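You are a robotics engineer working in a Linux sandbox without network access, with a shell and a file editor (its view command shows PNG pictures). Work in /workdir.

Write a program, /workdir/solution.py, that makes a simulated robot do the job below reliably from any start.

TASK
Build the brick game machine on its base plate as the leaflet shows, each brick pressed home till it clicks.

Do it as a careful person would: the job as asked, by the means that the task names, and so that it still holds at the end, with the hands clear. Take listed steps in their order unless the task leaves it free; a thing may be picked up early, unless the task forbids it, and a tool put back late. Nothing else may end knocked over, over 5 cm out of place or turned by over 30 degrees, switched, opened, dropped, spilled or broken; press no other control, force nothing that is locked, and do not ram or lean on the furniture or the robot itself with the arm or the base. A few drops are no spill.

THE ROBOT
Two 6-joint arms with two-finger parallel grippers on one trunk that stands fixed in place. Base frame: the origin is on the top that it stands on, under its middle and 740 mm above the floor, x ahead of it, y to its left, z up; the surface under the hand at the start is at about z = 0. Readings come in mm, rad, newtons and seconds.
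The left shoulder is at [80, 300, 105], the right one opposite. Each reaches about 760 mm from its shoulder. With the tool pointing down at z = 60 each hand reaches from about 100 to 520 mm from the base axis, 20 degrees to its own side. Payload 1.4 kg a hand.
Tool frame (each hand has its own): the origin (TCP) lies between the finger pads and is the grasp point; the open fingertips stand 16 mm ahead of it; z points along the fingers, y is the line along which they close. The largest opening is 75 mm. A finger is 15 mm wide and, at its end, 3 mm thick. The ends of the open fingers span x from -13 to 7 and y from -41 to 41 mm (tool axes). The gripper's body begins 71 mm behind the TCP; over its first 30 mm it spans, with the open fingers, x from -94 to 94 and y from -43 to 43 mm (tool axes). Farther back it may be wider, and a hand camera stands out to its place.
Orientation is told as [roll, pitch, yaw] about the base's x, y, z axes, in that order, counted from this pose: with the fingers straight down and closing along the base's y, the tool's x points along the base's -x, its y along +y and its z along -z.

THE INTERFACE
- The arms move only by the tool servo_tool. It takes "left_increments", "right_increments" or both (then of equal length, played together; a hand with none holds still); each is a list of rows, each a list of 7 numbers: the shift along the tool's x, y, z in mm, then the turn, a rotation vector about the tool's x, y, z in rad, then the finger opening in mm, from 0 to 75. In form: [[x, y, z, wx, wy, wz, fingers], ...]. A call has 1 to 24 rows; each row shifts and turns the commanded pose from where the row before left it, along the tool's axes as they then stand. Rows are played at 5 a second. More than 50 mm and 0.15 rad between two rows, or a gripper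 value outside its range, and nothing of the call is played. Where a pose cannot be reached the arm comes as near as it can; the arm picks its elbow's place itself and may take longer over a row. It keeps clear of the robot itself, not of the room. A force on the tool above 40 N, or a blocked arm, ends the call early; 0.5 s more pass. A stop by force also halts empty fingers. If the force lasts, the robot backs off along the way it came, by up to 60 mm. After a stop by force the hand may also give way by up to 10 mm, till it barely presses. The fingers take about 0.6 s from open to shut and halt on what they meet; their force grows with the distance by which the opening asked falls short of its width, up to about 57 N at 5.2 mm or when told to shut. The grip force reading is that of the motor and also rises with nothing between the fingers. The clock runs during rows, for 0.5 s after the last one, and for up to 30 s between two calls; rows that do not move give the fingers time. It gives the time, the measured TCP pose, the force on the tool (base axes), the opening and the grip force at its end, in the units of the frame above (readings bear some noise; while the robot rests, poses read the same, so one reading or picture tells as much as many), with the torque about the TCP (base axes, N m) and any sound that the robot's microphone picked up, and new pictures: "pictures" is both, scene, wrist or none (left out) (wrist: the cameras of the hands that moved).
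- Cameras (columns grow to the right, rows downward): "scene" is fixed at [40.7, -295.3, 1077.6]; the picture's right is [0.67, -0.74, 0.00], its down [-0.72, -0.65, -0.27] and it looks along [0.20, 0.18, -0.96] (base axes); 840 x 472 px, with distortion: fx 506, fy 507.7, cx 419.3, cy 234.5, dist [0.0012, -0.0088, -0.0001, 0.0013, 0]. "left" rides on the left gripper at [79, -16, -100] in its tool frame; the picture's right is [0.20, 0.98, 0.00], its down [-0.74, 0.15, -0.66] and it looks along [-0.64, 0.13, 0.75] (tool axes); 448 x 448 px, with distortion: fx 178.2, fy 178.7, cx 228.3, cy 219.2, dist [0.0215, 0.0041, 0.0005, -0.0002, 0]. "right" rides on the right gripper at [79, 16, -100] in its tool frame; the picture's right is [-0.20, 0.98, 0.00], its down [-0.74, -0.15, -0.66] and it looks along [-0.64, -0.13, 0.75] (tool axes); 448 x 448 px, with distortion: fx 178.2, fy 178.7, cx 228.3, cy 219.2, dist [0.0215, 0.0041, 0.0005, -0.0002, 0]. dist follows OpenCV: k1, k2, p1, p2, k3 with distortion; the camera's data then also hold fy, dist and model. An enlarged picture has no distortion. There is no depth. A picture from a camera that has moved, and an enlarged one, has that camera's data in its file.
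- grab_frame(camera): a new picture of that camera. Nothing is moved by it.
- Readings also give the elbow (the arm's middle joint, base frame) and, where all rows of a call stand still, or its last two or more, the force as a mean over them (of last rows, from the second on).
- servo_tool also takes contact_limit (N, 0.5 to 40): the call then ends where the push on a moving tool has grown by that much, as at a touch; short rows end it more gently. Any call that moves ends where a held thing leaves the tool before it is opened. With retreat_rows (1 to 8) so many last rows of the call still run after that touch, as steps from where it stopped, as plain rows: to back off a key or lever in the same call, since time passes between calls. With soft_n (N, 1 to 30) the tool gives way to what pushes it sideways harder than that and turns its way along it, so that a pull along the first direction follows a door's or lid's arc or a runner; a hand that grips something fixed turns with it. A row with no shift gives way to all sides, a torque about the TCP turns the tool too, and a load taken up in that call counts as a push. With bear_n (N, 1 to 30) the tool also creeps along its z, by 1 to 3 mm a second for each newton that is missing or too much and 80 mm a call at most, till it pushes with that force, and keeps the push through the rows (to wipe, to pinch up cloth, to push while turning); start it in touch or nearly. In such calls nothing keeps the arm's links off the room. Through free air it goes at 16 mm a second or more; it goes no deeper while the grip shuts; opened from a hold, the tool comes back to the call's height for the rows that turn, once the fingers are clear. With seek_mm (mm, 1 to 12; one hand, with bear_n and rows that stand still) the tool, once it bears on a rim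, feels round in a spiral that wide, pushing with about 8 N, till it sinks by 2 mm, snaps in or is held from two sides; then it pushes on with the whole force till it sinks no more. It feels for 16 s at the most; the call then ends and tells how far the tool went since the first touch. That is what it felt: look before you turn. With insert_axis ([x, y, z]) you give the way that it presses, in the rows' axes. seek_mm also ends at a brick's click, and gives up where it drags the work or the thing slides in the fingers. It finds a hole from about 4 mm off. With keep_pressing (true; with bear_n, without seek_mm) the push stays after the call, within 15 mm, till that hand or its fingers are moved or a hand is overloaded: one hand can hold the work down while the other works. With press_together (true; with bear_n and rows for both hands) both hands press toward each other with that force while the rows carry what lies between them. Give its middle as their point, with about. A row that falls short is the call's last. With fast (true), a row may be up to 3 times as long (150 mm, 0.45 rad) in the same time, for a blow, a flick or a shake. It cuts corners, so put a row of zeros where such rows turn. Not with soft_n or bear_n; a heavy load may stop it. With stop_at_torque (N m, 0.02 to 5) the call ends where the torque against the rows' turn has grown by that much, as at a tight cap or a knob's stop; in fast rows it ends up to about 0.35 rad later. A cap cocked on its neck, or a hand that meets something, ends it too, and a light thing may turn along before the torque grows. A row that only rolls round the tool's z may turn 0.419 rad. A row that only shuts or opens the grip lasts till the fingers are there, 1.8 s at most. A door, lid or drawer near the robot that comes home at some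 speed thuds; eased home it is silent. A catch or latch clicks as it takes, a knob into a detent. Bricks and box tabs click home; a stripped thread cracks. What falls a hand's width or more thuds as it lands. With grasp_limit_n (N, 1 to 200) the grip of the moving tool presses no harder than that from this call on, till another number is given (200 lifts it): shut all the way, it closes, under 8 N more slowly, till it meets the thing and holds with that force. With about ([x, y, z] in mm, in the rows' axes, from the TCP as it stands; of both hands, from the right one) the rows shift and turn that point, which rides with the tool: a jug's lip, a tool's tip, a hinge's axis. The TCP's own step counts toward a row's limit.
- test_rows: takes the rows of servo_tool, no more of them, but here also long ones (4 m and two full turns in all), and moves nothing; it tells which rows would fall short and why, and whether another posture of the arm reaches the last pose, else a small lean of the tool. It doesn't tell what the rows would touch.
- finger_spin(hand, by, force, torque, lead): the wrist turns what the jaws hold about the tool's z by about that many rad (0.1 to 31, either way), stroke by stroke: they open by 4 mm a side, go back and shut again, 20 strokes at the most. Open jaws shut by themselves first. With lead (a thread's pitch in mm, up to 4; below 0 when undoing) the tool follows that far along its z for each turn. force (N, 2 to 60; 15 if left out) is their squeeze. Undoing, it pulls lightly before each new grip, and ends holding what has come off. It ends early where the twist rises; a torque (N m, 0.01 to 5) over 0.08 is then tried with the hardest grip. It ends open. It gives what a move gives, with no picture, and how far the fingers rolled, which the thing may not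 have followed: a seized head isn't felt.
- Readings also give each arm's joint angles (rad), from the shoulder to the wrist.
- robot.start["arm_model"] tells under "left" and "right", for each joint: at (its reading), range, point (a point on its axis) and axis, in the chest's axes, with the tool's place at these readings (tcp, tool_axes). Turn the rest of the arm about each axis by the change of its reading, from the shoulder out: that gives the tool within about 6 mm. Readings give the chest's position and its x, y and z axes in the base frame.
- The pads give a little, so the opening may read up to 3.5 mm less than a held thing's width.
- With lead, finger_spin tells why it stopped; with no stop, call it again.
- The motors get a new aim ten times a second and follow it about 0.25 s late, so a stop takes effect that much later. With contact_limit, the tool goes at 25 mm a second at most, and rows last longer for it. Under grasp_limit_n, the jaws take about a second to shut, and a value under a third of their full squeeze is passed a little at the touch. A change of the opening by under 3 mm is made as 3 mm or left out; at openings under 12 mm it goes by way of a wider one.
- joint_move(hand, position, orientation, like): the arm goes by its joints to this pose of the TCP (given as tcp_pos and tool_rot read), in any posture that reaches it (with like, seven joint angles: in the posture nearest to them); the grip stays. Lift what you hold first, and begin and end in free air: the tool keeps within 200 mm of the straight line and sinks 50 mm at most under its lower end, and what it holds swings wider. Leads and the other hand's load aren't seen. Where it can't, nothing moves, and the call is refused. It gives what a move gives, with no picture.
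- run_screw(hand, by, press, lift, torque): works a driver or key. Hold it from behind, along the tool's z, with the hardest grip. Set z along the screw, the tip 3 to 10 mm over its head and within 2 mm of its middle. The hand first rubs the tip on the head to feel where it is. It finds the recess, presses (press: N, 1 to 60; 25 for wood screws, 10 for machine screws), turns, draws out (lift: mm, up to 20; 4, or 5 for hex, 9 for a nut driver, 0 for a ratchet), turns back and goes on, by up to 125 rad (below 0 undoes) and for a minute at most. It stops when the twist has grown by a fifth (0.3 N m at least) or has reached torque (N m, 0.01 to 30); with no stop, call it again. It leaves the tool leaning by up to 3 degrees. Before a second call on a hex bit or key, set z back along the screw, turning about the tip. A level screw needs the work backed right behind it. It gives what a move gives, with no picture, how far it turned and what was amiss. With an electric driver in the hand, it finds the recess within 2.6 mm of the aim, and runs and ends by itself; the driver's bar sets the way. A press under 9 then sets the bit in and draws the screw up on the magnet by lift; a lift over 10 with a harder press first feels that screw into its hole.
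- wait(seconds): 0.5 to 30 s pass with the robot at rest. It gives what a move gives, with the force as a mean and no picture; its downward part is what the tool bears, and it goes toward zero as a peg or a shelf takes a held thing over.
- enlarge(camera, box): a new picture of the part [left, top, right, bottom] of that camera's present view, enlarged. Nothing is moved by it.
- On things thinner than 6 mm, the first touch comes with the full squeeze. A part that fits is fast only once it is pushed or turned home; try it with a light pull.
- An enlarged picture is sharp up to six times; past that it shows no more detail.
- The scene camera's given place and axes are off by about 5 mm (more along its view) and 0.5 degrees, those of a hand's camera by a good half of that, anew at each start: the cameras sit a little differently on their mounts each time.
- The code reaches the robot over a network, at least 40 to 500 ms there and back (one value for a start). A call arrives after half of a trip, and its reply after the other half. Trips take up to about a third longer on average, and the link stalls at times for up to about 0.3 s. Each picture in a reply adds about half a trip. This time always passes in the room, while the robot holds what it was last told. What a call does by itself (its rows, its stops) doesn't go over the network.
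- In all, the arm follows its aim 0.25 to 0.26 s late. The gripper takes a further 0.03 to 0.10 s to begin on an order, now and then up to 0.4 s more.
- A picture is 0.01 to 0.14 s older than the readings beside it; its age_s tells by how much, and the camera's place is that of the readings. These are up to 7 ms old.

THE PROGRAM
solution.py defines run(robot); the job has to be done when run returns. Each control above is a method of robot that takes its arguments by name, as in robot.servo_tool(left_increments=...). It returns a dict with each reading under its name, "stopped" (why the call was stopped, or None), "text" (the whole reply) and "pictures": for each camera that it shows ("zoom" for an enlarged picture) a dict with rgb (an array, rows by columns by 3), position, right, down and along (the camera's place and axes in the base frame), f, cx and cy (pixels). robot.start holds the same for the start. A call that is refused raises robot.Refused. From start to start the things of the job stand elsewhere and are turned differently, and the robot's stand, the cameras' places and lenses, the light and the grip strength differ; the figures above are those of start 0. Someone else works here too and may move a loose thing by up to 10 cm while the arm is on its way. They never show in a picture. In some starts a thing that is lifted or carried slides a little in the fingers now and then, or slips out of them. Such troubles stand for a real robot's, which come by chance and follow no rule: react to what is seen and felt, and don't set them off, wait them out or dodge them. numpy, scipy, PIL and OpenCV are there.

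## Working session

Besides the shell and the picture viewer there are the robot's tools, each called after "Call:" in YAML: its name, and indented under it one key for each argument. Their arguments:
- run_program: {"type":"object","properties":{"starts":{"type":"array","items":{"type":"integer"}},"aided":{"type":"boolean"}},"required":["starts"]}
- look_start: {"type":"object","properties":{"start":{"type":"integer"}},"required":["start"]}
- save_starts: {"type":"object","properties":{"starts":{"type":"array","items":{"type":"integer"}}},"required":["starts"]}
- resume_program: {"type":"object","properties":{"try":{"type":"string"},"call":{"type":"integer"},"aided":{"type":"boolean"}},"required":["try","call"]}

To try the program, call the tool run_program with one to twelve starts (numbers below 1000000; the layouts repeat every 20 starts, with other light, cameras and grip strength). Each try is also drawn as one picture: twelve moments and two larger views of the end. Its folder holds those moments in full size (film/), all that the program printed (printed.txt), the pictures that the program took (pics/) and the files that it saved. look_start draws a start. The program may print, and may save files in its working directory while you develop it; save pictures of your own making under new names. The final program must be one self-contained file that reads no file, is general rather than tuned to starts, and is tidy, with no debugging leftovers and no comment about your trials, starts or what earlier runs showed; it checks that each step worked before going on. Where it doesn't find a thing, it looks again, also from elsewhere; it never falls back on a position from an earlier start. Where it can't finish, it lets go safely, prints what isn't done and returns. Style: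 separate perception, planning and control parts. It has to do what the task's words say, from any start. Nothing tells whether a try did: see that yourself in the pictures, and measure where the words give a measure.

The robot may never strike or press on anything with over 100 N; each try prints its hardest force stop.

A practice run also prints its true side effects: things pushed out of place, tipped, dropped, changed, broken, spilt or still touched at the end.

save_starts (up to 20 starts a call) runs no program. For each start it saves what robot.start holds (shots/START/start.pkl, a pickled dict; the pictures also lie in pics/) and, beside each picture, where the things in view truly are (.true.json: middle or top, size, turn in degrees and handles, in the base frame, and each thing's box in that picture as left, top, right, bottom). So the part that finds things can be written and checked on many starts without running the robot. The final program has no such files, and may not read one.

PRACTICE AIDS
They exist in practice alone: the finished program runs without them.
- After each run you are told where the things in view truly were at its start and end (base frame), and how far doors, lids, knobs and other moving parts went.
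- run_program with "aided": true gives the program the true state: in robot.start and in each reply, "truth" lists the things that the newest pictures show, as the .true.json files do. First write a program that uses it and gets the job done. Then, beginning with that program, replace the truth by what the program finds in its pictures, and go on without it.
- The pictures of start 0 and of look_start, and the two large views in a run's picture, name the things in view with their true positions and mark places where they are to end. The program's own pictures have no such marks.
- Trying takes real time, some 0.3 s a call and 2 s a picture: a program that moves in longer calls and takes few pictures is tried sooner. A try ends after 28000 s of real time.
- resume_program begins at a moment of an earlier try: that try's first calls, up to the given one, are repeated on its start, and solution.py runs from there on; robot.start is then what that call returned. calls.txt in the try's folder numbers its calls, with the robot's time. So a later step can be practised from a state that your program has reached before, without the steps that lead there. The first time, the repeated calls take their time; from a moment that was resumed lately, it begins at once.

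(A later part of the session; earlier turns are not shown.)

```bash
cd /workdir; cat src/60_arm.py src/65_station.py
```

```text
# =============================================================================
# Control: one soft arm with its gripper and camera
# =============================================================================

class Setback(Exception):
    """A step did not work and may be tried anew."""


class ModelMoved(Setback):
    """The model has to be found again first."""


class OutOfReach(Setback):
    """An arm cannot take a pose, or the robot keeps it from there."""


class Arm:
    """Drives the joints through their friction: each one moves only when its aim is a band ahead of it."""

    BAND = np.array([7, 25, 21, 22, 18, 18]) * 1e-3
    STICTION = np.array([[6, 18, 12, 7, 7, 0], [6, 3, 8, 7, 8, 0]]) * 1e-3
    PULSE_GAIN = np.array([0.45, 0.8, 0.6, 0.55, 0.45, 0.55])
    PULSE_SCATTER = np.array([1.2, 4.0, 3.0, 2.0, 1.2, 1.2]) * 1e-3
    SHOULDER = np.eye(6)[1]

    def __init__(self, robot, hand, sounds):
        self.robot, self.hand, self.side = robot, hand, HANDS[hand]
        self.chain = Chain(robot.start["arm_model"][hand], np.round(robot.start["chest position"]), self.side)
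        self.lens = robot.start["pictures"][hand]
        self.sounds = sounds
        self._read(robot.start)
        self.aim = self.q.copy()
        self.push = np.zeros(6)
        self.bands, self.stiction = np.array([self.BAND] * 2), self.STICTION.copy()
        self.fingers = FULL_OPENING
        self.held = self.grasp = None
        self.given_mount = inverse(self.chain.forward(self.q)) @ camera_frame(self.lens)
        self.calibration = Calibration(self.chain, self.given_mount)

    def _read(self, reply):
        self.reply = reply
        angles = np.array(reply[f"{self.hand}_joint angles"])[MOVING_JOINTS]
        implied = self.chain.solve(tool_pose(reply[f"{self.hand}_tcp_pos"], *reply[f"{self.hand}_tool_rot"][::-1]))
        agree = implied is not None and np.abs(implied - angles).max() < 0.01
        self.q = (angles + implied) / 2 if agree else angles
        self.opening = reply[f"{self.hand}_gripper_width"]
        self.force = np.array(reply[f"{self.hand}_contact_force"])
        self.sounds += (reply.get("heard") or "").replace(",", " ").split()

    @property
    def tool(self):
        return self.calibration.tool(self.q, self.push)

    @property
    def load(self):
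        """The held piece in the base frame."""
        return Thing(self.held.shape, self.tool @ self.held.frame)

    @property
    def has_load(self):
        return self.held is not None and self.opening > self.grasp.width - 3

    def posture(self, tool):
        q = self.calibration.solve(tool)
        if self.chain.slack(q) < 0.025:
            raise OutOfReach(f"the {self.hand} arm does not reach")
        return q

    def _rows(self, aims):
        poses = [self.chain.forward(q) for q in [self.aim, *aims]]
        return {f"{self.hand}_increments": [[*twist_between(a, b).tolist(), float(self.fingers)]
                                            for a, b in zip(poses, poses[1:])]}

    def allows(self, way, aims):
        """Whether the robot would take these joint aims at the end of a way, with the fingers as they are."""
        short = re.search(r"short: rows? ([\d, ]+)", self.robot.test_rows(**self._rows([*way, *aims]))["text"])
        return short is None or max(map(int, re.findall(r"\d+", short[1]))) <= len(way)

    def play(self, aims, step=45.0):
        """Sends joint aims, one to a row unless they lie more than a step apart. Tells whether none fell short."""
        aims = self._paced(np.clip(aims, *(self.chain.limits + [0.012, -0.012]).T), step)
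        for first in range(0, len(aims), 24):
            self._read(self.robot.servo_tool(**self._rows(aims[first:first + 24])))
            self.aim = np.array(aims[first:first + 24][-1])
            if self.reply["stopped"]:
                self.aim = self.q.copy()
                raise Setback(f"the {self.hand} arm was stopped: {self.reply['stopped']}")
            if f"{self.hand} hand out of reach" in self.reply["text"]:
                self.reset_aim()
                return False
        return True

    def reset_aim(self):
        """Rows count from the commanded pose, which any stop changes; this makes it the present pose."""
        self.aim = self.q.copy()
        with contextlib.suppress(self.robot.Refused):
            self._read(self.robot.joint_move(hand=self.hand, position=self.reply[f"{self.hand}_tcp_pos"],
                                             orientation=self.reply[f"{self.hand}_tool_rot"],
                                             like=self.reply[f"{self.hand}_joint angles"]))

    def _paced(self, aims, step):
        """The aims with as many between them as keeps each row within the step."""
        result, last = [], self.aim
        for aim in aims:
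            for count in itertools.count(1):
                between = np.linspace(last, aim, count + 1)
                poses = [self.chain.forward(q) for q in between]
                twists = np.array([twist_between(a, b) for a, b in zip(poses, poses[1:])])
                if norm(twists[:, :3]).max() <= step and norm(twists[:, 3:]).max() <= 0.14:
                    break
            result += list(between[1:])
            last = aim
        return result

    def lead(self, change):
        """How far the aims have to be ahead of joints that are to change by so much."""
        return np.clip(change / 0.004, -1, 1) * np.where(change > 0, self.bands[1], self.bands[0])

    def follow(self, path):
        """Takes the joints briskly along a path, and tells whether they got to its end."""
        changes = np.diff([self.q, *path], axis=0)
        aims = [q + 0.85 * self.lead(change) for q, change in zip(path, changes)]
        self.push = np.where(np.abs(changes[-1]) > 0.004, np.sign(changes[-1]), self.push)
        return self.play(aims + aims[-1:] * 2) or np.abs(self.q - path[-1]).max() < 0.06

    def slide(self, tool):
        """Takes the tool gently along a straight line, and learns from how far each joint trails."""
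        start, step = self.tool, twist_between(self.tool, tool)
        shares = np.linspace(0, 1, int(norm(step[:3]) / 25) + 2)[1:]
        path = [self.q] + [self.posture(twisted(start, step * share)) for share in shares]
        changes = np.diff(path, axis=0)
        self.push = np.where(np.abs(changes[-1]) > 0.004, np.sign(changes[-1]), self.push)
        self.play([self.q + 0.9 * self.lead(changes[0])])
        aims = [q + self.lead(change) for q, change in zip(path[1:], changes)]
        if self.play(aims + aims[-1:], 12.0):
            entries = (changes[-1] > 0).astype(int), range(6)
            trail = np.clip(np.sign(changes[-1]) * (self.aim - self.q), 0.2 * self.BAND, 1.9 * self.BAND)
            self.bands[entries] += 0.4 * (trail - self.bands[entries]) * (np.abs(changes[-1]) > 0.015)
        elif norm(twist_between(self.tool, tool)[:3]) > 12:
            raise OutOfReach(f"the {self.hand} arm fell short of its aim")

    def misalignment(self, carried, target, tolerance, hover=0.0):
        """How far a frame that rides on the tool is from its target, and how the joints change that, in tolerances.

        With a hover, the frame is to wait that high, where the shoulder alone will bring it down onto the target.
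        """
        now, jacobian = self.tool @ carried, self.chain.jacobian(self.q, carried[:3, 3])
        error = np.r_[target[:3, 3] - now[:3, 3], rotvec(target[:3, :3] @ now[:3, :3].T)]
        landing = np.eye(6)
        if hover:
            landing[[0, 1, 3, 4, 5], 2] = -jacobian[[0, 1, 3, 4, 5], 1] / jacobian[2, 1]
        return (landing @ error + hover * np.eye(6)[2]) / tolerance, landing @ jacobian / tolerance[:, None]

    def nudge(self, error, effect):
        """Mends a misalignment by a brief pulse on those joints that add the least scatter."""
        def plan(joints):
            change = np.zeros(6)
            change[list(joints)] = np.linalg.lstsq(effect[:, joints], error, rcond=None)[0]
            left, scatter = error - effect @ change, np.hypot(self.PULSE_SCATTER, 0.25 * change) * (change != 0)
            return not within_tolerance(left, 0.8), left @ left + ((effect * scatter) ** 2).sum(), change

        choices = (joints for count in range(1, 7) for joints in itertools.combinations(range(6), count))
        change = min(map(plan, choices), key=lambda option: option[:2])[2]
        start, way, size = self.q, np.sign(change), np.abs(change)
        entries = (way > 0).astype(int), range(6)
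        pulse = self.bands[entries] + self.stiction[entries] + np.minimum(size / self.PULSE_GAIN, size + 0.009)
        self.push = np.where(way != 0, way, self.push)
        if self.play([start + way * pulse, start + change], 49.0):
            lacking = way * (start + change - self.q) / self.PULSE_GAIN
            self.stiction[entries] += np.clip(lacking * 0.7 / (1 + size / 0.01), -0.005, 0.005)
            self.stiction = np.clip(self.stiction, self.STICTION - 0.012, self.STICTION + 0.016)

    def align(self, carried, target, tolerance, hover=0.0, tries=8):
        for _ in range(tries):
            error, effect = self.misalignment(carried, target, tolerance, hover)
            if within_tolerance(error):
                break
            self.nudge(error, effect)

    def swing(self, point, height):
        """Brings a point of the tool to a height by the shoulder, while friction holds the other joints."""
        start, slope = self.q, self.chain.jacobian(self.q, point)[2, 1]
        way = self.push[1] = 1 if apply(self.tool, point)[2] > height else -1
        for extra in (0, 0.005, 0.01):
            to_go = (height - apply(self.tool, point)[2]) / slope
            if extra and way * to_go * -slope < 1.0:
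                break
            taut = self.q[1] - start[1] + way * (self.bands[int(way > 0), 1] + extra)
            self.play(start + np.outer(taut + np.linspace(0, to_go, 3), self.SHOULDER), 12.0)

    def swing_up(self, height):
        self.swing(TIP * Z, apply(self.tool, TIP * Z)[2] + height)

    def rise(self, height):
        """Lifts the tool straight up or, where the arm cannot do that, by the shoulder alone."""
        goal = shift(height * Z) @ self.tool
        try:
            self.slide(goal)
        except OutOfReach:
            self.swing(TIP * Z, apply(goal, TIP * Z)[2])

    def press(self, point, force):
        """Presses a point of the tool straight down."""
        aim = pressing_aim(self.chain, self.q, point, force - 1.5 * (1 - self.SHOULDER)) + self.lead(self.SHOULDER)
        self.play([*np.linspace(self.aim, aim, 4)[1:], aim, aim])

    def relax(self):
        self.play(np.linspace(self.aim, self.q + 0.7 * self.lead(-self.SHOULDER), 3)[1:])

    def grip(self, opening):
        self.fingers = opening
        self.play([self.aim] * 2)

    def take(self, area):
        """A view of an area of the hand's picture, once the arm is at rest."""
        for _ in range(3):
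            data = self.robot.enlarge(camera=self.hand, box=list(area))["pictures"]["zoom"]
            view = View(data, self.calibration, self.q, self.push.copy(), self.opening)
            moved = twist_between(self.chain.forward(self.q) @ self.given_mount, camera_frame(data))
            if norm(moved[:3]) < 2 and norm(moved[3:]) < 0.013:
                break
            self.play([self.aim])
        return view

    def look(self, points, margin=12.0):
        """A view that shows the given points of the base frame."""
        seen = apply(inverse(self.tool @ self.calibration.mount), points)
        flat = seen[:, :2] / np.maximum(seen[:, 2:], 30)
        flat *= 1 + self.lens["dist"][0] * (flat ** 2).sum(1, keepdims=True)
        size = np.array(self.lens["rgb"].shape[1::-1])
        pixels = np.clip(flat * self.lens["f"] + [self.lens["cx"], self.lens["cy"]], 0, size)
        side = int(np.clip(np.ptp(pixels, axis=0).max() + 2 * margin, size.min() / 5, size.min()))
        left, top = np.clip((pixels.min(0) + pixels.max(0) - side) / 2, 0, size - side).astype(int).tolist()
        return self.take([left, top, left + side, top + side])


def tolerances(across, height, tilt, yaw):
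    return np.array([across, across, height, tilt, tilt, yaw])


def within_tolerance(error, factor=1.0):
    return max(norm(error[:2]), abs(error[2]), norm(error[3:5]), abs(error[5])) < factor


# =============================================================================
# Control: taking the arms about the table and looking around
# =============================================================================

class Station:
    """Both arms and what they know of the table. One arm works while the other is parked."""

    def __init__(self, robot):
        self.sounds = []
        self.arms = [Arm(robot, hand, self.sounds) for hand in HANDS]
        self.world = World()
        self.scans = itertools.count()
        self.last_driven = None

    def space(self, arm, without=None):
        return Space(arm, self.arms, self.world, [thing for thing in self.world.things if thing is not without])

    def obstacles(self, with_model=True):
        return solids(stand_blocks(self.arms) + (self.world.model.blocks if with_model else []))

    def working_arm_first(self):
        return sorted(self.arms, key=lambda arm: -norm(arm.q - PARKED))

    def _take_over(self, arm):
        if arm is not self.last_driven:
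            arm.reset_aim()
            self.last_driven = arm

    def _go(self, arm, q):
        self._take_over(arm)
        load = arm.held.extremes if arm.held else NO_LOAD
        for _ in range(3):
            if arm.follow(self.space(arm).route(arm.q, q, max(arm.opening, arm.fingers), load)):
                return
            arm.swing_up(20)
        raise OutOfReach(f"the {arm.hand} arm finds no way")

    def park(self, arm):
        if np.abs(arm.q - PARKED).max() > 0.08:
            self._go(arm, PARKED)

    def travel(self, arm, q, opening=None):
        """Takes an arm to a posture. Its fingers, if empty, go to the opening once they have room for that."""
        for other in self.arms:
            if other is not arm:
                self.park(other)
        if opening is not None and not arm.held:
            space = self.space(arm)
            if min(space.room_clearance(arm.q, each) for each in np.linspace(arm.opening, opening, 5)) < 0:
                self._take_over(arm)
                arm.swing_up(25)
            arm.fingers = opening
        self._go(arm, q)

    def can_take(self, move):
        """Asks the robot whether it lets the hand come to a grasp, if that lies close to the robot itself."""
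        arm, opening, tool = move.arm, move.grasp.opening, move.piece.frame @ move.grasp.tool
        q, above = (arm.calibration.solve(shift(height * Z) @ tool) for height in (0, STANDOFF))
        space = self.space(arm)
        if min(space.own_clearance(q, opening), space.own_clearance(above, opening)) > 30:
            return True
        for each in self.working_arm_first():
            self.park(each)
        self._take_over(arm)
        arm.grip(opening)
        drawn_back = np.r_[above[0], DRAWN_BACK, above[5]]
        way = [*np.linspace(arm.aim, drawn_back, 3)[1:], *np.linspace(drawn_back, above, 4)[1:-1]]
        return arm.allows(way, [above, above + arm.lead(above - drawn_back), q + arm.lead(q - above),
                                q + arm.lead(arm.SHOULDER), q + arm.lead(above - q)])

    def measure_mount(self, arm):
        """Finds how the camera sits on the hand, against backgrounds until one shows the fingertips well."""
        results = []
        for x, y in ((330, 260), (300, 190), (380, 200), (270, 280)):
            self.travel(arm, arm.posture(tool_pose([x, arm.side * y, 110])))
            tips = np.concatenate([solid.corners for solid in finger_solids(FULL_OPENING, 1)])
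            results.append(mount_from_fingertips(arm.look(apply(arm.tool, tips), 20)))
            if results[-1][1] > 0.5:
                break
        arm.calibration.set_mount(max(results, key=lambda result: result[1])[0])

    def scan(self, near, far):
        """Views of the table between near and far to each arm's side; no far means past the board's end."""
        views, board = [], self.world.board
        for arm in self.working_arm_first():
            cells = table_cells(arm.side, near, far or max(arm.side * board.low[1], arm.side * board.high[1]) + 70)
            for q, area in self.space(arm).cover(cells, next(self.scans)) if len(cells) else ():
                self.travel(arm, q, FULL_OPENING)
                views.append(arm.take(area))
        return views

    def _views(self, arm, postures, points, margin=12.0):
        """A view of the points from each of the postures that the arm gets to."""
        for q in postures:
            try:
                self.travel(arm, q, FULL_OPENING)
            except OutOfReach:
                continue
            yield arm.look(points, margin)

    def overviews(self, centre, radius):
        """Views of the surroundings of a point, one after the other and each from elsewhere."""
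        for arm in sorted(self.arms, key=lambda arm: norm(arm.chain.base - centre)):
            yield from self._views(arm, self.space(arm).diverse_viewpoints(centre, 3, (240, 300, 380)), centre + ring(8) * radius)

    def _plate_sightings(self, plate):
        sightings = []
        for arm in self.working_arm_first():
            postures = self.space(arm).diverse_viewpoints(plate.centre, 6, (200, 260, 320, 380))
            for view in self._views(arm, sorted(postures, key=lambda q: q[5]), plate.extremes, 25):
                found = Finder(view.picture(), None, self.obstacles(False)).find([plate.shape])
                sightings += [Sighting(view, thing) for thing in found if thing.score > SURE]
        return sightings

    def _still_there(self, sighting):
        """Whether a second look from the same place shows the base plate as the sighting did."""
        arm, plate = next(arm for arm in self.arms if arm.calibration is sighting.view.calibration), sighting.thing
        self.travel(arm, sighting.view.q)
        seen = refit_model(arm.look(plate.extremes, 25).picture(), plate, plate.shape.centre, True)
        return seen.score > FAIR_FIT and norm((seen.centre - plate.centre)[:2]) < 7

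    def _piece_sightings(self, views, least_score, kinds=KIT):
        obstacles = self.obstacles()
        return group_sightings([Sighting(view, thing) for view in views
                                for thing in pieces_in(view, self.world.board, obstacles, kinds)
                                if thing.score > least_score], 35)

    def survey(self):
        """Calibrates arms and cameras, and finds base plate, board and pieces."""
        world, calibrations = self.world, [arm.calibration for arm in self.arms]
        for arm in self.arms:
            self.measure_mount(arm)
        views = self.scan(-100, 390)
        plates = [thing for view in views
                  for thing in Finder(view.picture(), None, self.obstacles(False)).find([model_shape(LEAFLET[:1])])]
        for plate in sorted(plates, key=lambda thing: -thing.score)[:3]:
            sightings = self._plate_sightings(plate)
            if len(sightings) >= 5:
                break
        else:
            raise Setback("the base plate was not found")
        if not self._still_there(sightings[0]):
            raise Setback("the base plate was moved while it was measured")
        world.model = Thing(model_shape(LEAFLET[:1]), calibrate(calibrations, sightings))
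        world.board = find_board((view.picture() for view in views), world.model)
        views += self.scan(400, None)
        world.model.frame = calibrate(calibrations, sightings, self._piece_sightings(views, 0.65))
        world.board = find_board((view.picture() for view in views), world.model)
        world.pieces = [group[0].thing for group in self._piece_sightings(views, SURE - 0.02)]

    def look_around(self, centre, kind):
        """Takes stock of the pieces near a point, from more sides as long as none of the kind shows."""
        for view in self.overviews(centre, 130):
            found = [group[0].thing for group in self._piece_sightings([view], SURE - 0.02)]
            self.world.renew(found)
            if any(thing.kind is kind and norm(thing.centre - centre) < 130 for thing in found):
                return

    def search_table(self, kind):
        """Looks over the whole table for a piece of this kind, then more closely at whatever may be one."""
        likely = [group[0].thing for group in self._piece_sightings(self.scan(-100, None), 0.4, [kind])]
        self.world.renew([thing for thing in likely if thing.score > SURE])
        for thing in sorted(likely, key=lambda thing: thing.kind.look != kind.look)[:6]:
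            if not any(piece.kind is kind for piece in self.world.pieces):
                self.look_around(thing.centre, kind)

    def find_model(self):
        """Finds the model anew, as it may have been moved or have lost its last parts."""
        model = self.world.model
        shapes = list(dict.fromkeys(model.shape.minus(model.shape.parts[:0:-1][:count]) for count in (0, 1, 3)))
        for view in self.overviews(model.centre, 150):
            found = Finder(view.picture(), self.world.board, self.obstacles(False)).find(shapes, heading(model.frame))
            best = max(found, key=lambda thing: thing.score, default=None)
            if best and best.score > 0.62:
                model.frame = best.frame
                return
        raise ModelMoved("the model was not found")

    def inspect_model(self):
        """Checks the uncovered parts. One that no view shows in its place counts as a loose piece again."""
        model = self.world.model
        doubtful, strays, located = model.shape.uncovered(), {}, False
        for view in self.overviews(model.centre, 75) if doubtful else ():
            picture = view.picture()
            seen = refit_model(picture, model, model.shape.centre, True)
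            if seen.score < FAIR_FIT:
                continue
            model.frame, located = seen.frame, True
            for part in list(doubtful):
                piece, in_place = part_as_seen(picture, model, part)
                strays[part] = strays.get(part) or piece
                if in_place:
                    doubtful.remove(part)
            if not doubtful:
                break
        if doubtful and not located:
            raise ModelMoved("the model is not where it was")
        model.shape = model.shape.minus(doubtful)
        for part in doubtful:
            print(f"The {part.kind.name} is not in its place")
            if strays[part]:
                self.world.pieces.append(strays[part])
            else:
                self.look_around(model.frame[:3, 3], part.kind)
```

```bash
cd /workdir; cat src/70_handling.py src/75_seating.py
```

```text
# =============================================================================
# Control: taking a piece and setting it down
# =============================================================================

def confirm_piece(station, arm, piece):
    """Measures the piece from above. If it is not as planned for, the surroundings are looked at anew."""
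    view = arm.look(piece.extremes, 28)
    found = [thing for thing in pieces_in(view, station.world.board, station.obstacles(), [piece.kind])
             if thing.score > 0.6 and norm(thing.centre - piece.centre) < 40]
    seen = min(found, key=lambda thing: norm(thing.centre - piece.centre), default=None)
    if seen is None or seen.kind is piece.kind and (piece.seen_closely and seen.score < piece.score
                                                    or seen.frame[2, 2] < -0.9 < piece.frame[2, 2]):
        kept = refit(view.picture(), piece, spread(5, 0.06, piece.shape.centre), [station.world.model])
        seen = kept if kept.score > GOOD_FIT + 0.08 else seen
    if seen and seen.kind is piece.kind:
        frame = nearest_equal(piece.kind, seen.frame, piece.frame)
        if norm(seen.centre - piece.centre) < 18 and norm(twist_between(piece.frame, frame)[3:]) < 0.2:
            piece.frame = frame
            return
    station.world.pieces.remove(piece)
    if seen:
        seen.seen_closely = True
        station.world.renew([seen])
    else:
        station.look_around(piece.centre, piece.kind)
    raise Setback(f"the {piece.kind.name} does not lie as it was seen before")


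def close_in(arm, piece, grasp, model):
    """Brings the open fingers around the piece. For a shallow grasp they feel their way down at the end."""
    tool, tips = piece.frame @ grasp.tool, shift(TIP * Z)
    upward = unit(Z - tool[2, 1] * tool[:3, 1])
    above = shift(upward * (piece.extremes[:, 2].max() - tip_corners(tool)[:, 2].min() + 3)) @ tool
    shallow = grasp.on_studs or piece.kind.height == PLATE_HEIGHT
    hover = 4.5 * (shallow and arm.chain.swings_steeply(piece.centre))
    arm.fingers = grasp.opening
    arm.slide(above)
    arm.align(tips, above @ tips, tolerances(1.5 if grasp.on_studs else 2.5, 4, 0.03, 0.03))
    if not grasp.on_studs:
        arm.slide(shift((2 + hover) * Z) @ tool)
    tolerance = tolerances(0.7, 2, 0.02, 0.02) if grasp.on_studs else tolerances(1.2, 2, 0.02, 0.03)
    for leniency in (1.3, 1.3, 1.6, 2, 3):
        picture = arm.look(piece.extremes).picture()
        seen = refit(picture, piece, spread(2, 0.015, piece.shape.centre), [model])
        if seen.score < GOOD_FIT:
            seen = refit(picture, piece, spread(4, 0.06, piece.shape.centre), [model])
        if seen.score < FAIR_FIT:
            raise Setback(f"the {piece.kind.name} was lost from sight")
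        piece.frame = seen.frame
        if within_tolerance(arm.misalignment(tips, piece.frame @ grasp.tool @ tips, tolerance, hover)[0], leniency):
            break
        arm.align(tips, piece.frame @ grasp.tool @ tips, tolerance, hover, 5)
    else:
        raise Setback(f"the fingers did not come into line with the {piece.kind.name}")
    if hover:
        arm.swing(TIP * Z, apply(piece.frame @ grasp.tool, TIP * Z)[2] - 3.5)
        arm.relax()
    elif shallow:
        arm.align(tips, shift(-1.5 * Z) @ piece.frame @ grasp.tool @ tips, tolerances(2, 0.8, 0.04, 0.05), tries=3)


def squared(held, grasp):
    """The held piece's pose, turned and slid so that the gripped faces lie flat on the pads."""
    frame = shift(PADS) @ turn(np.cross(held.frame[:3, :3] @ grasp.across, Y)) @ shift(-PADS) @ held.frame
    return shift(-Y * apply(frame, held.kind.centre)[1]) @ frame


def measure_hold(arm, picture, in_front=()):
    """Measures how the piece sits in the fingers, and tells whether the picture shows that."""
    if not arm.has_load:
        raise Setback(f"the {arm.held.kind.name} is not in the fingers")
    flat = not arm.grasp.on_studs and arm.opening < arm.grasp.width + 1
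    frame = squared(arm.held, arm.grasp) if flat else arm.held.frame
    piece, axes, pads = Thing(arm.held.shape, arm.tool @ frame), frame[:3, :3].T, apply(inverse(frame), PADS)
    seen = refit(picture, piece, spread([1, 0.5, 0.7], [0.01, 0.03, 0.02], pads, axes), in_front)
    if seen.score < max(arm.held.score - 0.08, GOOD_FIT):
        turns = np.maximum([0.04, 0.2, 0.06], 0.4 * norm(arm.grasp.skew))
        seen = max(seen, refit(picture, piece, spread([4, 1, 4], turns, pads, axes), in_front), key=lambda thing: thing.score)
    if seen.score >= FAIR_FIT:
        arm.held = Thing(seen.shape, inverse(arm.tool) @ seen.frame, min(seen.score, 0.8))
    return seen.score >= FAIR_FIT


def pick_up(station, move):
    arm, piece, grasp, space = move.arm, move.piece, move.grasp, station.space(move.arm)
    above = arm.posture(shift(STANDOFF * Z) @ piece.frame @ grasp.tool)
    roomy = space.room_clearance(above, FULL_OPENING) > 12 and space.own_clearance(above, FULL_OPENING) > 25
    station.travel(arm, above, FULL_OPENING if roomy else grasp.opening)
    confirm_piece(station, arm, piece)
    close_in(arm, piece, grasp, station.world.model)
    arm.grip(0)
    if not -3 < arm.opening - grasp.width < 1 + 22 * norm(grasp.skew):
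        raise Setback(f"the fingers closed to {arm.opening:.0f} mm on the {piece.kind.name}")
    station.world.pieces.remove(piece)
    arm.held, arm.grasp = Thing(piece.shape, inverse(arm.tool) @ piece.frame, 0.8), grasp
    if arm.opening < grasp.width + 1:
        arm.held.frame = squared(arm.held, grasp)
    arm.rise(STANDOFF)
    if not measure_hold(arm, arm.look(arm.load.extremes).picture()):
        raise Setback(f"the {piece.kind.name} sits askew in the fingers")


def set_down(station, arm, spots):
    """Lays the held piece on the first of the spots that the arm can serve, and looks how it came to lie."""
    shape, opening = arm.held.shape, min(arm.opening + 12, FULL_OPENING)
    tool = station.space(arm).release_pose(arm.held, opening, spots)
    if tool is None:
        raise Setback(f"there is no place to set the {shape.kind.name} down")
    station.travel(arm, arm.posture(shift(30 * Z) @ tool))
    arm.slide(shift(3 * Z) @ tool)
    arm.swing(arm.held.centre, apply(tool, arm.held.centre)[2] - 1.5)
    arm.relax()
    piece, arm.held = Thing(shape, arm.tool @ arm.held.frame), None
    station.world.pieces.append(piece)
    arm.grip(opening)
    arm.rise(STANDOFF)
    arm.grip(FULL_OPENING)
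    found = pieces_in(arm.look(piece.extremes, 28), station.world.board, station.obstacles(), [shape.kind])
    found = [thing for thing in found if thing.score > 0.6 and thing.kind is shape.kind and thing.coincides(piece, 30)]
    station.world.pieces.remove(piece)
    station.world.renew(found)
    if not found:
        station.look_around(piece.centre, shape.kind)


# =============================================================================
# Control: pressing a piece home
# =============================================================================

class Seating:
    """Brings the held piece over its studs by sight, sets it on them and presses till it clicks."""

    HOVER = 3.2
    TRIES = 12

    def __init__(self, station, arm, part, target):
        self.station, self.arm, self.part, self.target = station, arm, part, target
        self.model = station.world.model
        self.studs = apply(inverse(target) @ part.frame, engaged_studs(part))
        self.ranging = Ranging(arm.calibration.mount[:3, 3])
        self.miss = None     # the twist from the seat to the piece, as last seen
        self.level = np.inf  # the seat's height while the model stands on the board
        self.sunk = 0.0      # how far the last push took the piece down
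        self.clings = False  # whether the model has risen with the piece
        self.touches = False  # whether the piece was last seen on the model
        self.drifts = []     # how far each landing ended from where it was foreseen
        self.heard = len(arm.sounds)
        reach = part.kind.half[0]
        self.tolerance = tolerances(0.4, 2.2, 0.45 / max(reach, 25), 0.1 if part.kind.form == "round" else 0.3 / reach)

    @property
    def seat(self):
        return self.model.frame @ self.target

    def observe(self, widely=False):
        """Measures model and piece in one picture. Down on its studs, the piece may be hidden by its neighbours."""
        arm, kind, reach = self.arm, self.part.kind, 100 if widely else 22
        near_seat = apply(self.target, box([*-kind.half - reach, -reach], [*kind.half + reach, 0]))
        near_seat = apply(self.model.frame, np.clip(near_seat, self.model.shape.extremes.min(0), self.model.shape.extremes.max(0)))
        picture = arm.look(np.r_[arm.load.extremes, near_seat], 14 if widely else 4).picture()
        seen = refit_model(picture, self.model, self.target[:3, 3], widely, [arm.load])
        if seen.score < GOOD_FIT and not widely:
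            return self.observe(True)
        if seen.score < GOOD_FIT:
            raise ModelMoved("the model is not where it was")
        self.model.frame, self.model.score = seen.frame, seen.score
        self.miss = twist_between(self.seat, arm.load.frame)
        if measure_hold(arm, picture, [self.model]):
            arm.held.frame = self.ranging.steadied(arm.held)
            self.miss = twist_between(self.seat, arm.load.frame)
        elif self.miss[2] > STUD_HEIGHT + 1:
            raise Setback(f"the {kind.name} sits askew in the fingers")
        self.clings |= self.seat[2, 3] > self.level + 2.5 and self.miss[2] < STUD_HEIGHT

    def over_studs(self):
        return norm(self.miss[:2]) < 3 and self.miss[2] > -2.5 and norm(self.miss[3:5]) < 0.15

    def astray(self):
        return self.miss is None or self.miss[2] > 15

    def clicked(self):
        return self.arm.sounds[self.heard:][-1:] == ["click"]

    def engaged(self):
        deep = self.miss[2] < 1.3 or self.sunk > 0.9 and self.miss[2] < STUD_HEIGHT - 1
        return self.over_studs() and (deep or self.clings)

    def approach(self):
        """Comes down a little away from the pieces that stand beside the seat."""
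        arm, aside = self.arm, 5.0 * away_from_neighbours(self.part, self.model.shape.parts)

        def waiting(height):
            return self.model.frame @ shift(aside + height * Z) @ self.target

        if self.miss is not None:
            arm.rise(12)
        self.station.travel(arm, arm.posture(waiting(30) @ inverse(arm.held.frame)))
        self.observe(True)
        if aside.any() or norm(self.miss[:2]) > 10:
            arm.align(arm.held.frame, waiting(30), tolerances(2, 5, 0.03, 0.03))
        arm.slide(waiting(13) @ inverse(arm.held.frame))
        arm.align(arm.held.frame, waiting(STUD_HEIGHT), tolerances(2, 5, 0.03, 0.03), 13 - STUD_HEIGHT, 3)
        arm.swing(arm.held.frame[:3, 3], waiting(STUD_HEIGHT + self.HOVER + 0.5)[2, 3])

    def landing(self, offset):
        """The pose on the studs' tops. It leans back, as the shoulder will tip the piece while it goes down."""
        shoulder = self.arm.chain.jacobian(self.arm.q, self.arm.held.frame[:3, 3])[:, 1]
        lean = self.seat[:3, :3].T @ shoulder[3:] * 0.6 * STUD_HEIGHT / shoulder[2]
        return twisted(self.seat, np.r_[offset, STUD_HEIGHT, lean])

    def land(self, offset):
        """Nudges the piece over its studs and lowers it onto them, unless it is caught high above them."""
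        arm, aim = self.arm, offset - np.sum(self.drifts, 0) / (len(self.drifts) + 0.7)
        for tries_left, leniency in zip(range(11, -1, -1), np.geomspace(1, 2.5, 12)):
            self.observe()
            self.touches = self.miss[2] < STUD_HEIGHT
            if self.astray() and leniency > 1.1:
                return
            self.level = min(self.level, self.seat[2, 3] + 0.5)
            error, effect = arm.misalignment(arm.held.frame, self.landing(aim), self.tolerance, self.HOVER)
            if within_tolerance(error, leniency) or self.engaged() or not tries_left:
                break
            arm.nudge(error, effect)
        foreseen, self.touches = aim - (error * self.tolerance)[:2] @ self.seat[:2, :2], True
        self.lower()
        self.observe()
        self.drifts.append(np.clip(self.miss[:2] - foreseen, -1.5, 1.5))

    def lower(self):
        self.arm.swing(self.arm.held.frame[:3, 3], min(self.seat[2, 3], self.level + 1) + min(self.miss[2], STUD_HEIGHT) - 1.2)

    def push(self, patience):
        """Presses harder step by step, to one step past the click or until the piece sinks no more or not at all."""
        arm, heard, touch = self.arm, len(self.arm.sounds), None
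        enough = 2.5 + 2.4 * len(self.studs) + patience * (0.5 if juts_out(self.part) else 2)
        for force in rising_forces(self.part):
            before, clicked = self.miss[2], "click" in arm.sounds[heard:]
            arm.press(apply(arm.held.frame, self.studs.mean(0)), force)
            self.observe()
            touch = self.miss[2] if touch is None else touch
            self.sunk = touch - self.miss[2]
            stalled = force >= enough and before - self.miss[2] < 0.15 and (self.sunk < 0.4 or self.miss[2] < 0.8)
            if clicked or stalled or "pop" in arm.sounds[heard:] or not self.over_studs() or norm(arm.force) > 33:
                return

    def feel_distance(self):
        """A piece that did not go on rests on the studs' tops, which tells how far from the camera it is."""
        arm, lowest = self.arm, apply(twisted(pose(), self.miss), self.studs)[:, 2].min()
        arm.held.frame = self.ranging.felt_higher(arm.held, 0.9 * np.clip(STUD_HEIGHT - lowest, -1, 2), arm.tool[2, :3])
        self.miss = twist_between(self.seat, arm.load.frame)

    def caught(self):
        """Whether the piece is on its studs in spite of a setback, so that lifting it would lift the model."""
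        if self.clicked() or not self.touches:
            return self.touches
        self.arm.relax()
        self.arm.swing_up(6)
        self.observe(True)
        if self.engaged():
            self.lower()
        return self.engaged()

    def let_go(self):
        arm, space = self.arm, self.station.space(self.arm)
        openings = [min(arm.grasp.width + play, FULL_OPENING) for play in (16, 12, 9, 6)]
        arm.held, self.model.shape = None, self.model.shape.plus(self.part)
        arm.relax()
        arm.grip(next((opening for opening in openings if space.clearance(arm.q, opening) > 1), openings[-1]))
        arm.swing_up(7)
        arm.rise(23)

    def put_on(self):
        arm, failures = self.arm, []
        for _ in range(self.TRIES):
            if self.astray():
                self.approach()
            self.sunk, self.heard, offset = 0.0, len(arm.sounds), likeliest_offset(failures)
            self.land(offset)
            if self.engaged() or norm(self.miss[:2] - offset) < 1.2 and not self.astray():
                self.push(len(failures))
                if self.engaged() or self.clicked() and self.miss[2] < STUD_HEIGHT / 2:
                    return
                if not self.over_studs():
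                    raise ModelMoved("the model gave way")
                self.feel_distance()
                failures.append(self.miss[:2])
                arm.relax()
            arm.swing_up(self.HOVER + 0.5)
        raise Setback(f"the {self.part.kind.name} does not go onto its studs")

    def run(self):
        """Leaves the piece on its studs with the hand above it."""
        try:
            self.put_on()
        except Setback:
            if not (self.arm.has_load and self.caught()):
                raise
        self.let_go()


def press_with_fingertips(station, spot):
    """Presses on a spot of the model with the shut fingers, harder step by step to one step past a sound."""
    model = station.world.model
    options = [(arm, station.space(arm).fingertip_pose(apply(model.frame, spot.top), heading(model.frame @ spot.part.frame)))
               for arm in station.working_arm_first()]
    arm, tool = next(((arm, tool) for arm, tool in options if tool is not None), (None, None))
    if arm is None:
        return
    tool, tip = inverse(model.frame) @ tool, shift(apply(inverse(tool) @ model.frame, spot.top))
    station.travel(arm, arm.posture(model.frame @ shift(20 * Z) @ tool), 30)
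    seen = refit_model(arm.look(model.extremes).picture(), model, spot.top, True)
    if seen.score < GOOD_FIT:
        raise ModelMoved("the model is not where it was")
    model.frame = seen.frame
    arm.grip(0)
    arm.slide(model.frame @ shift(8 * Z) @ tool)
    arm.align(tip, model.frame @ tool @ tip, tolerances(1.0, 2.5, 0.06, 0.06), 4.0)
    heard = len(arm.sounds)
    arm.swing(tip[:3, 3], apply(model.frame, spot.top)[2] - 0.8)
    for force in spot.forces:
        sounded = arm.sounds[heard:]
        arm.press(tip[:3, 3], force)
        if sounded or juts_out(spot.part) and "pop" in arm.sounds[heard:] or norm(arm.force) > 34:
            break
    arm.relax()
    arm.swing(tip[:3, 3], apply(model.frame, spot.top)[2] + 5)
    arm.rise(18)
```

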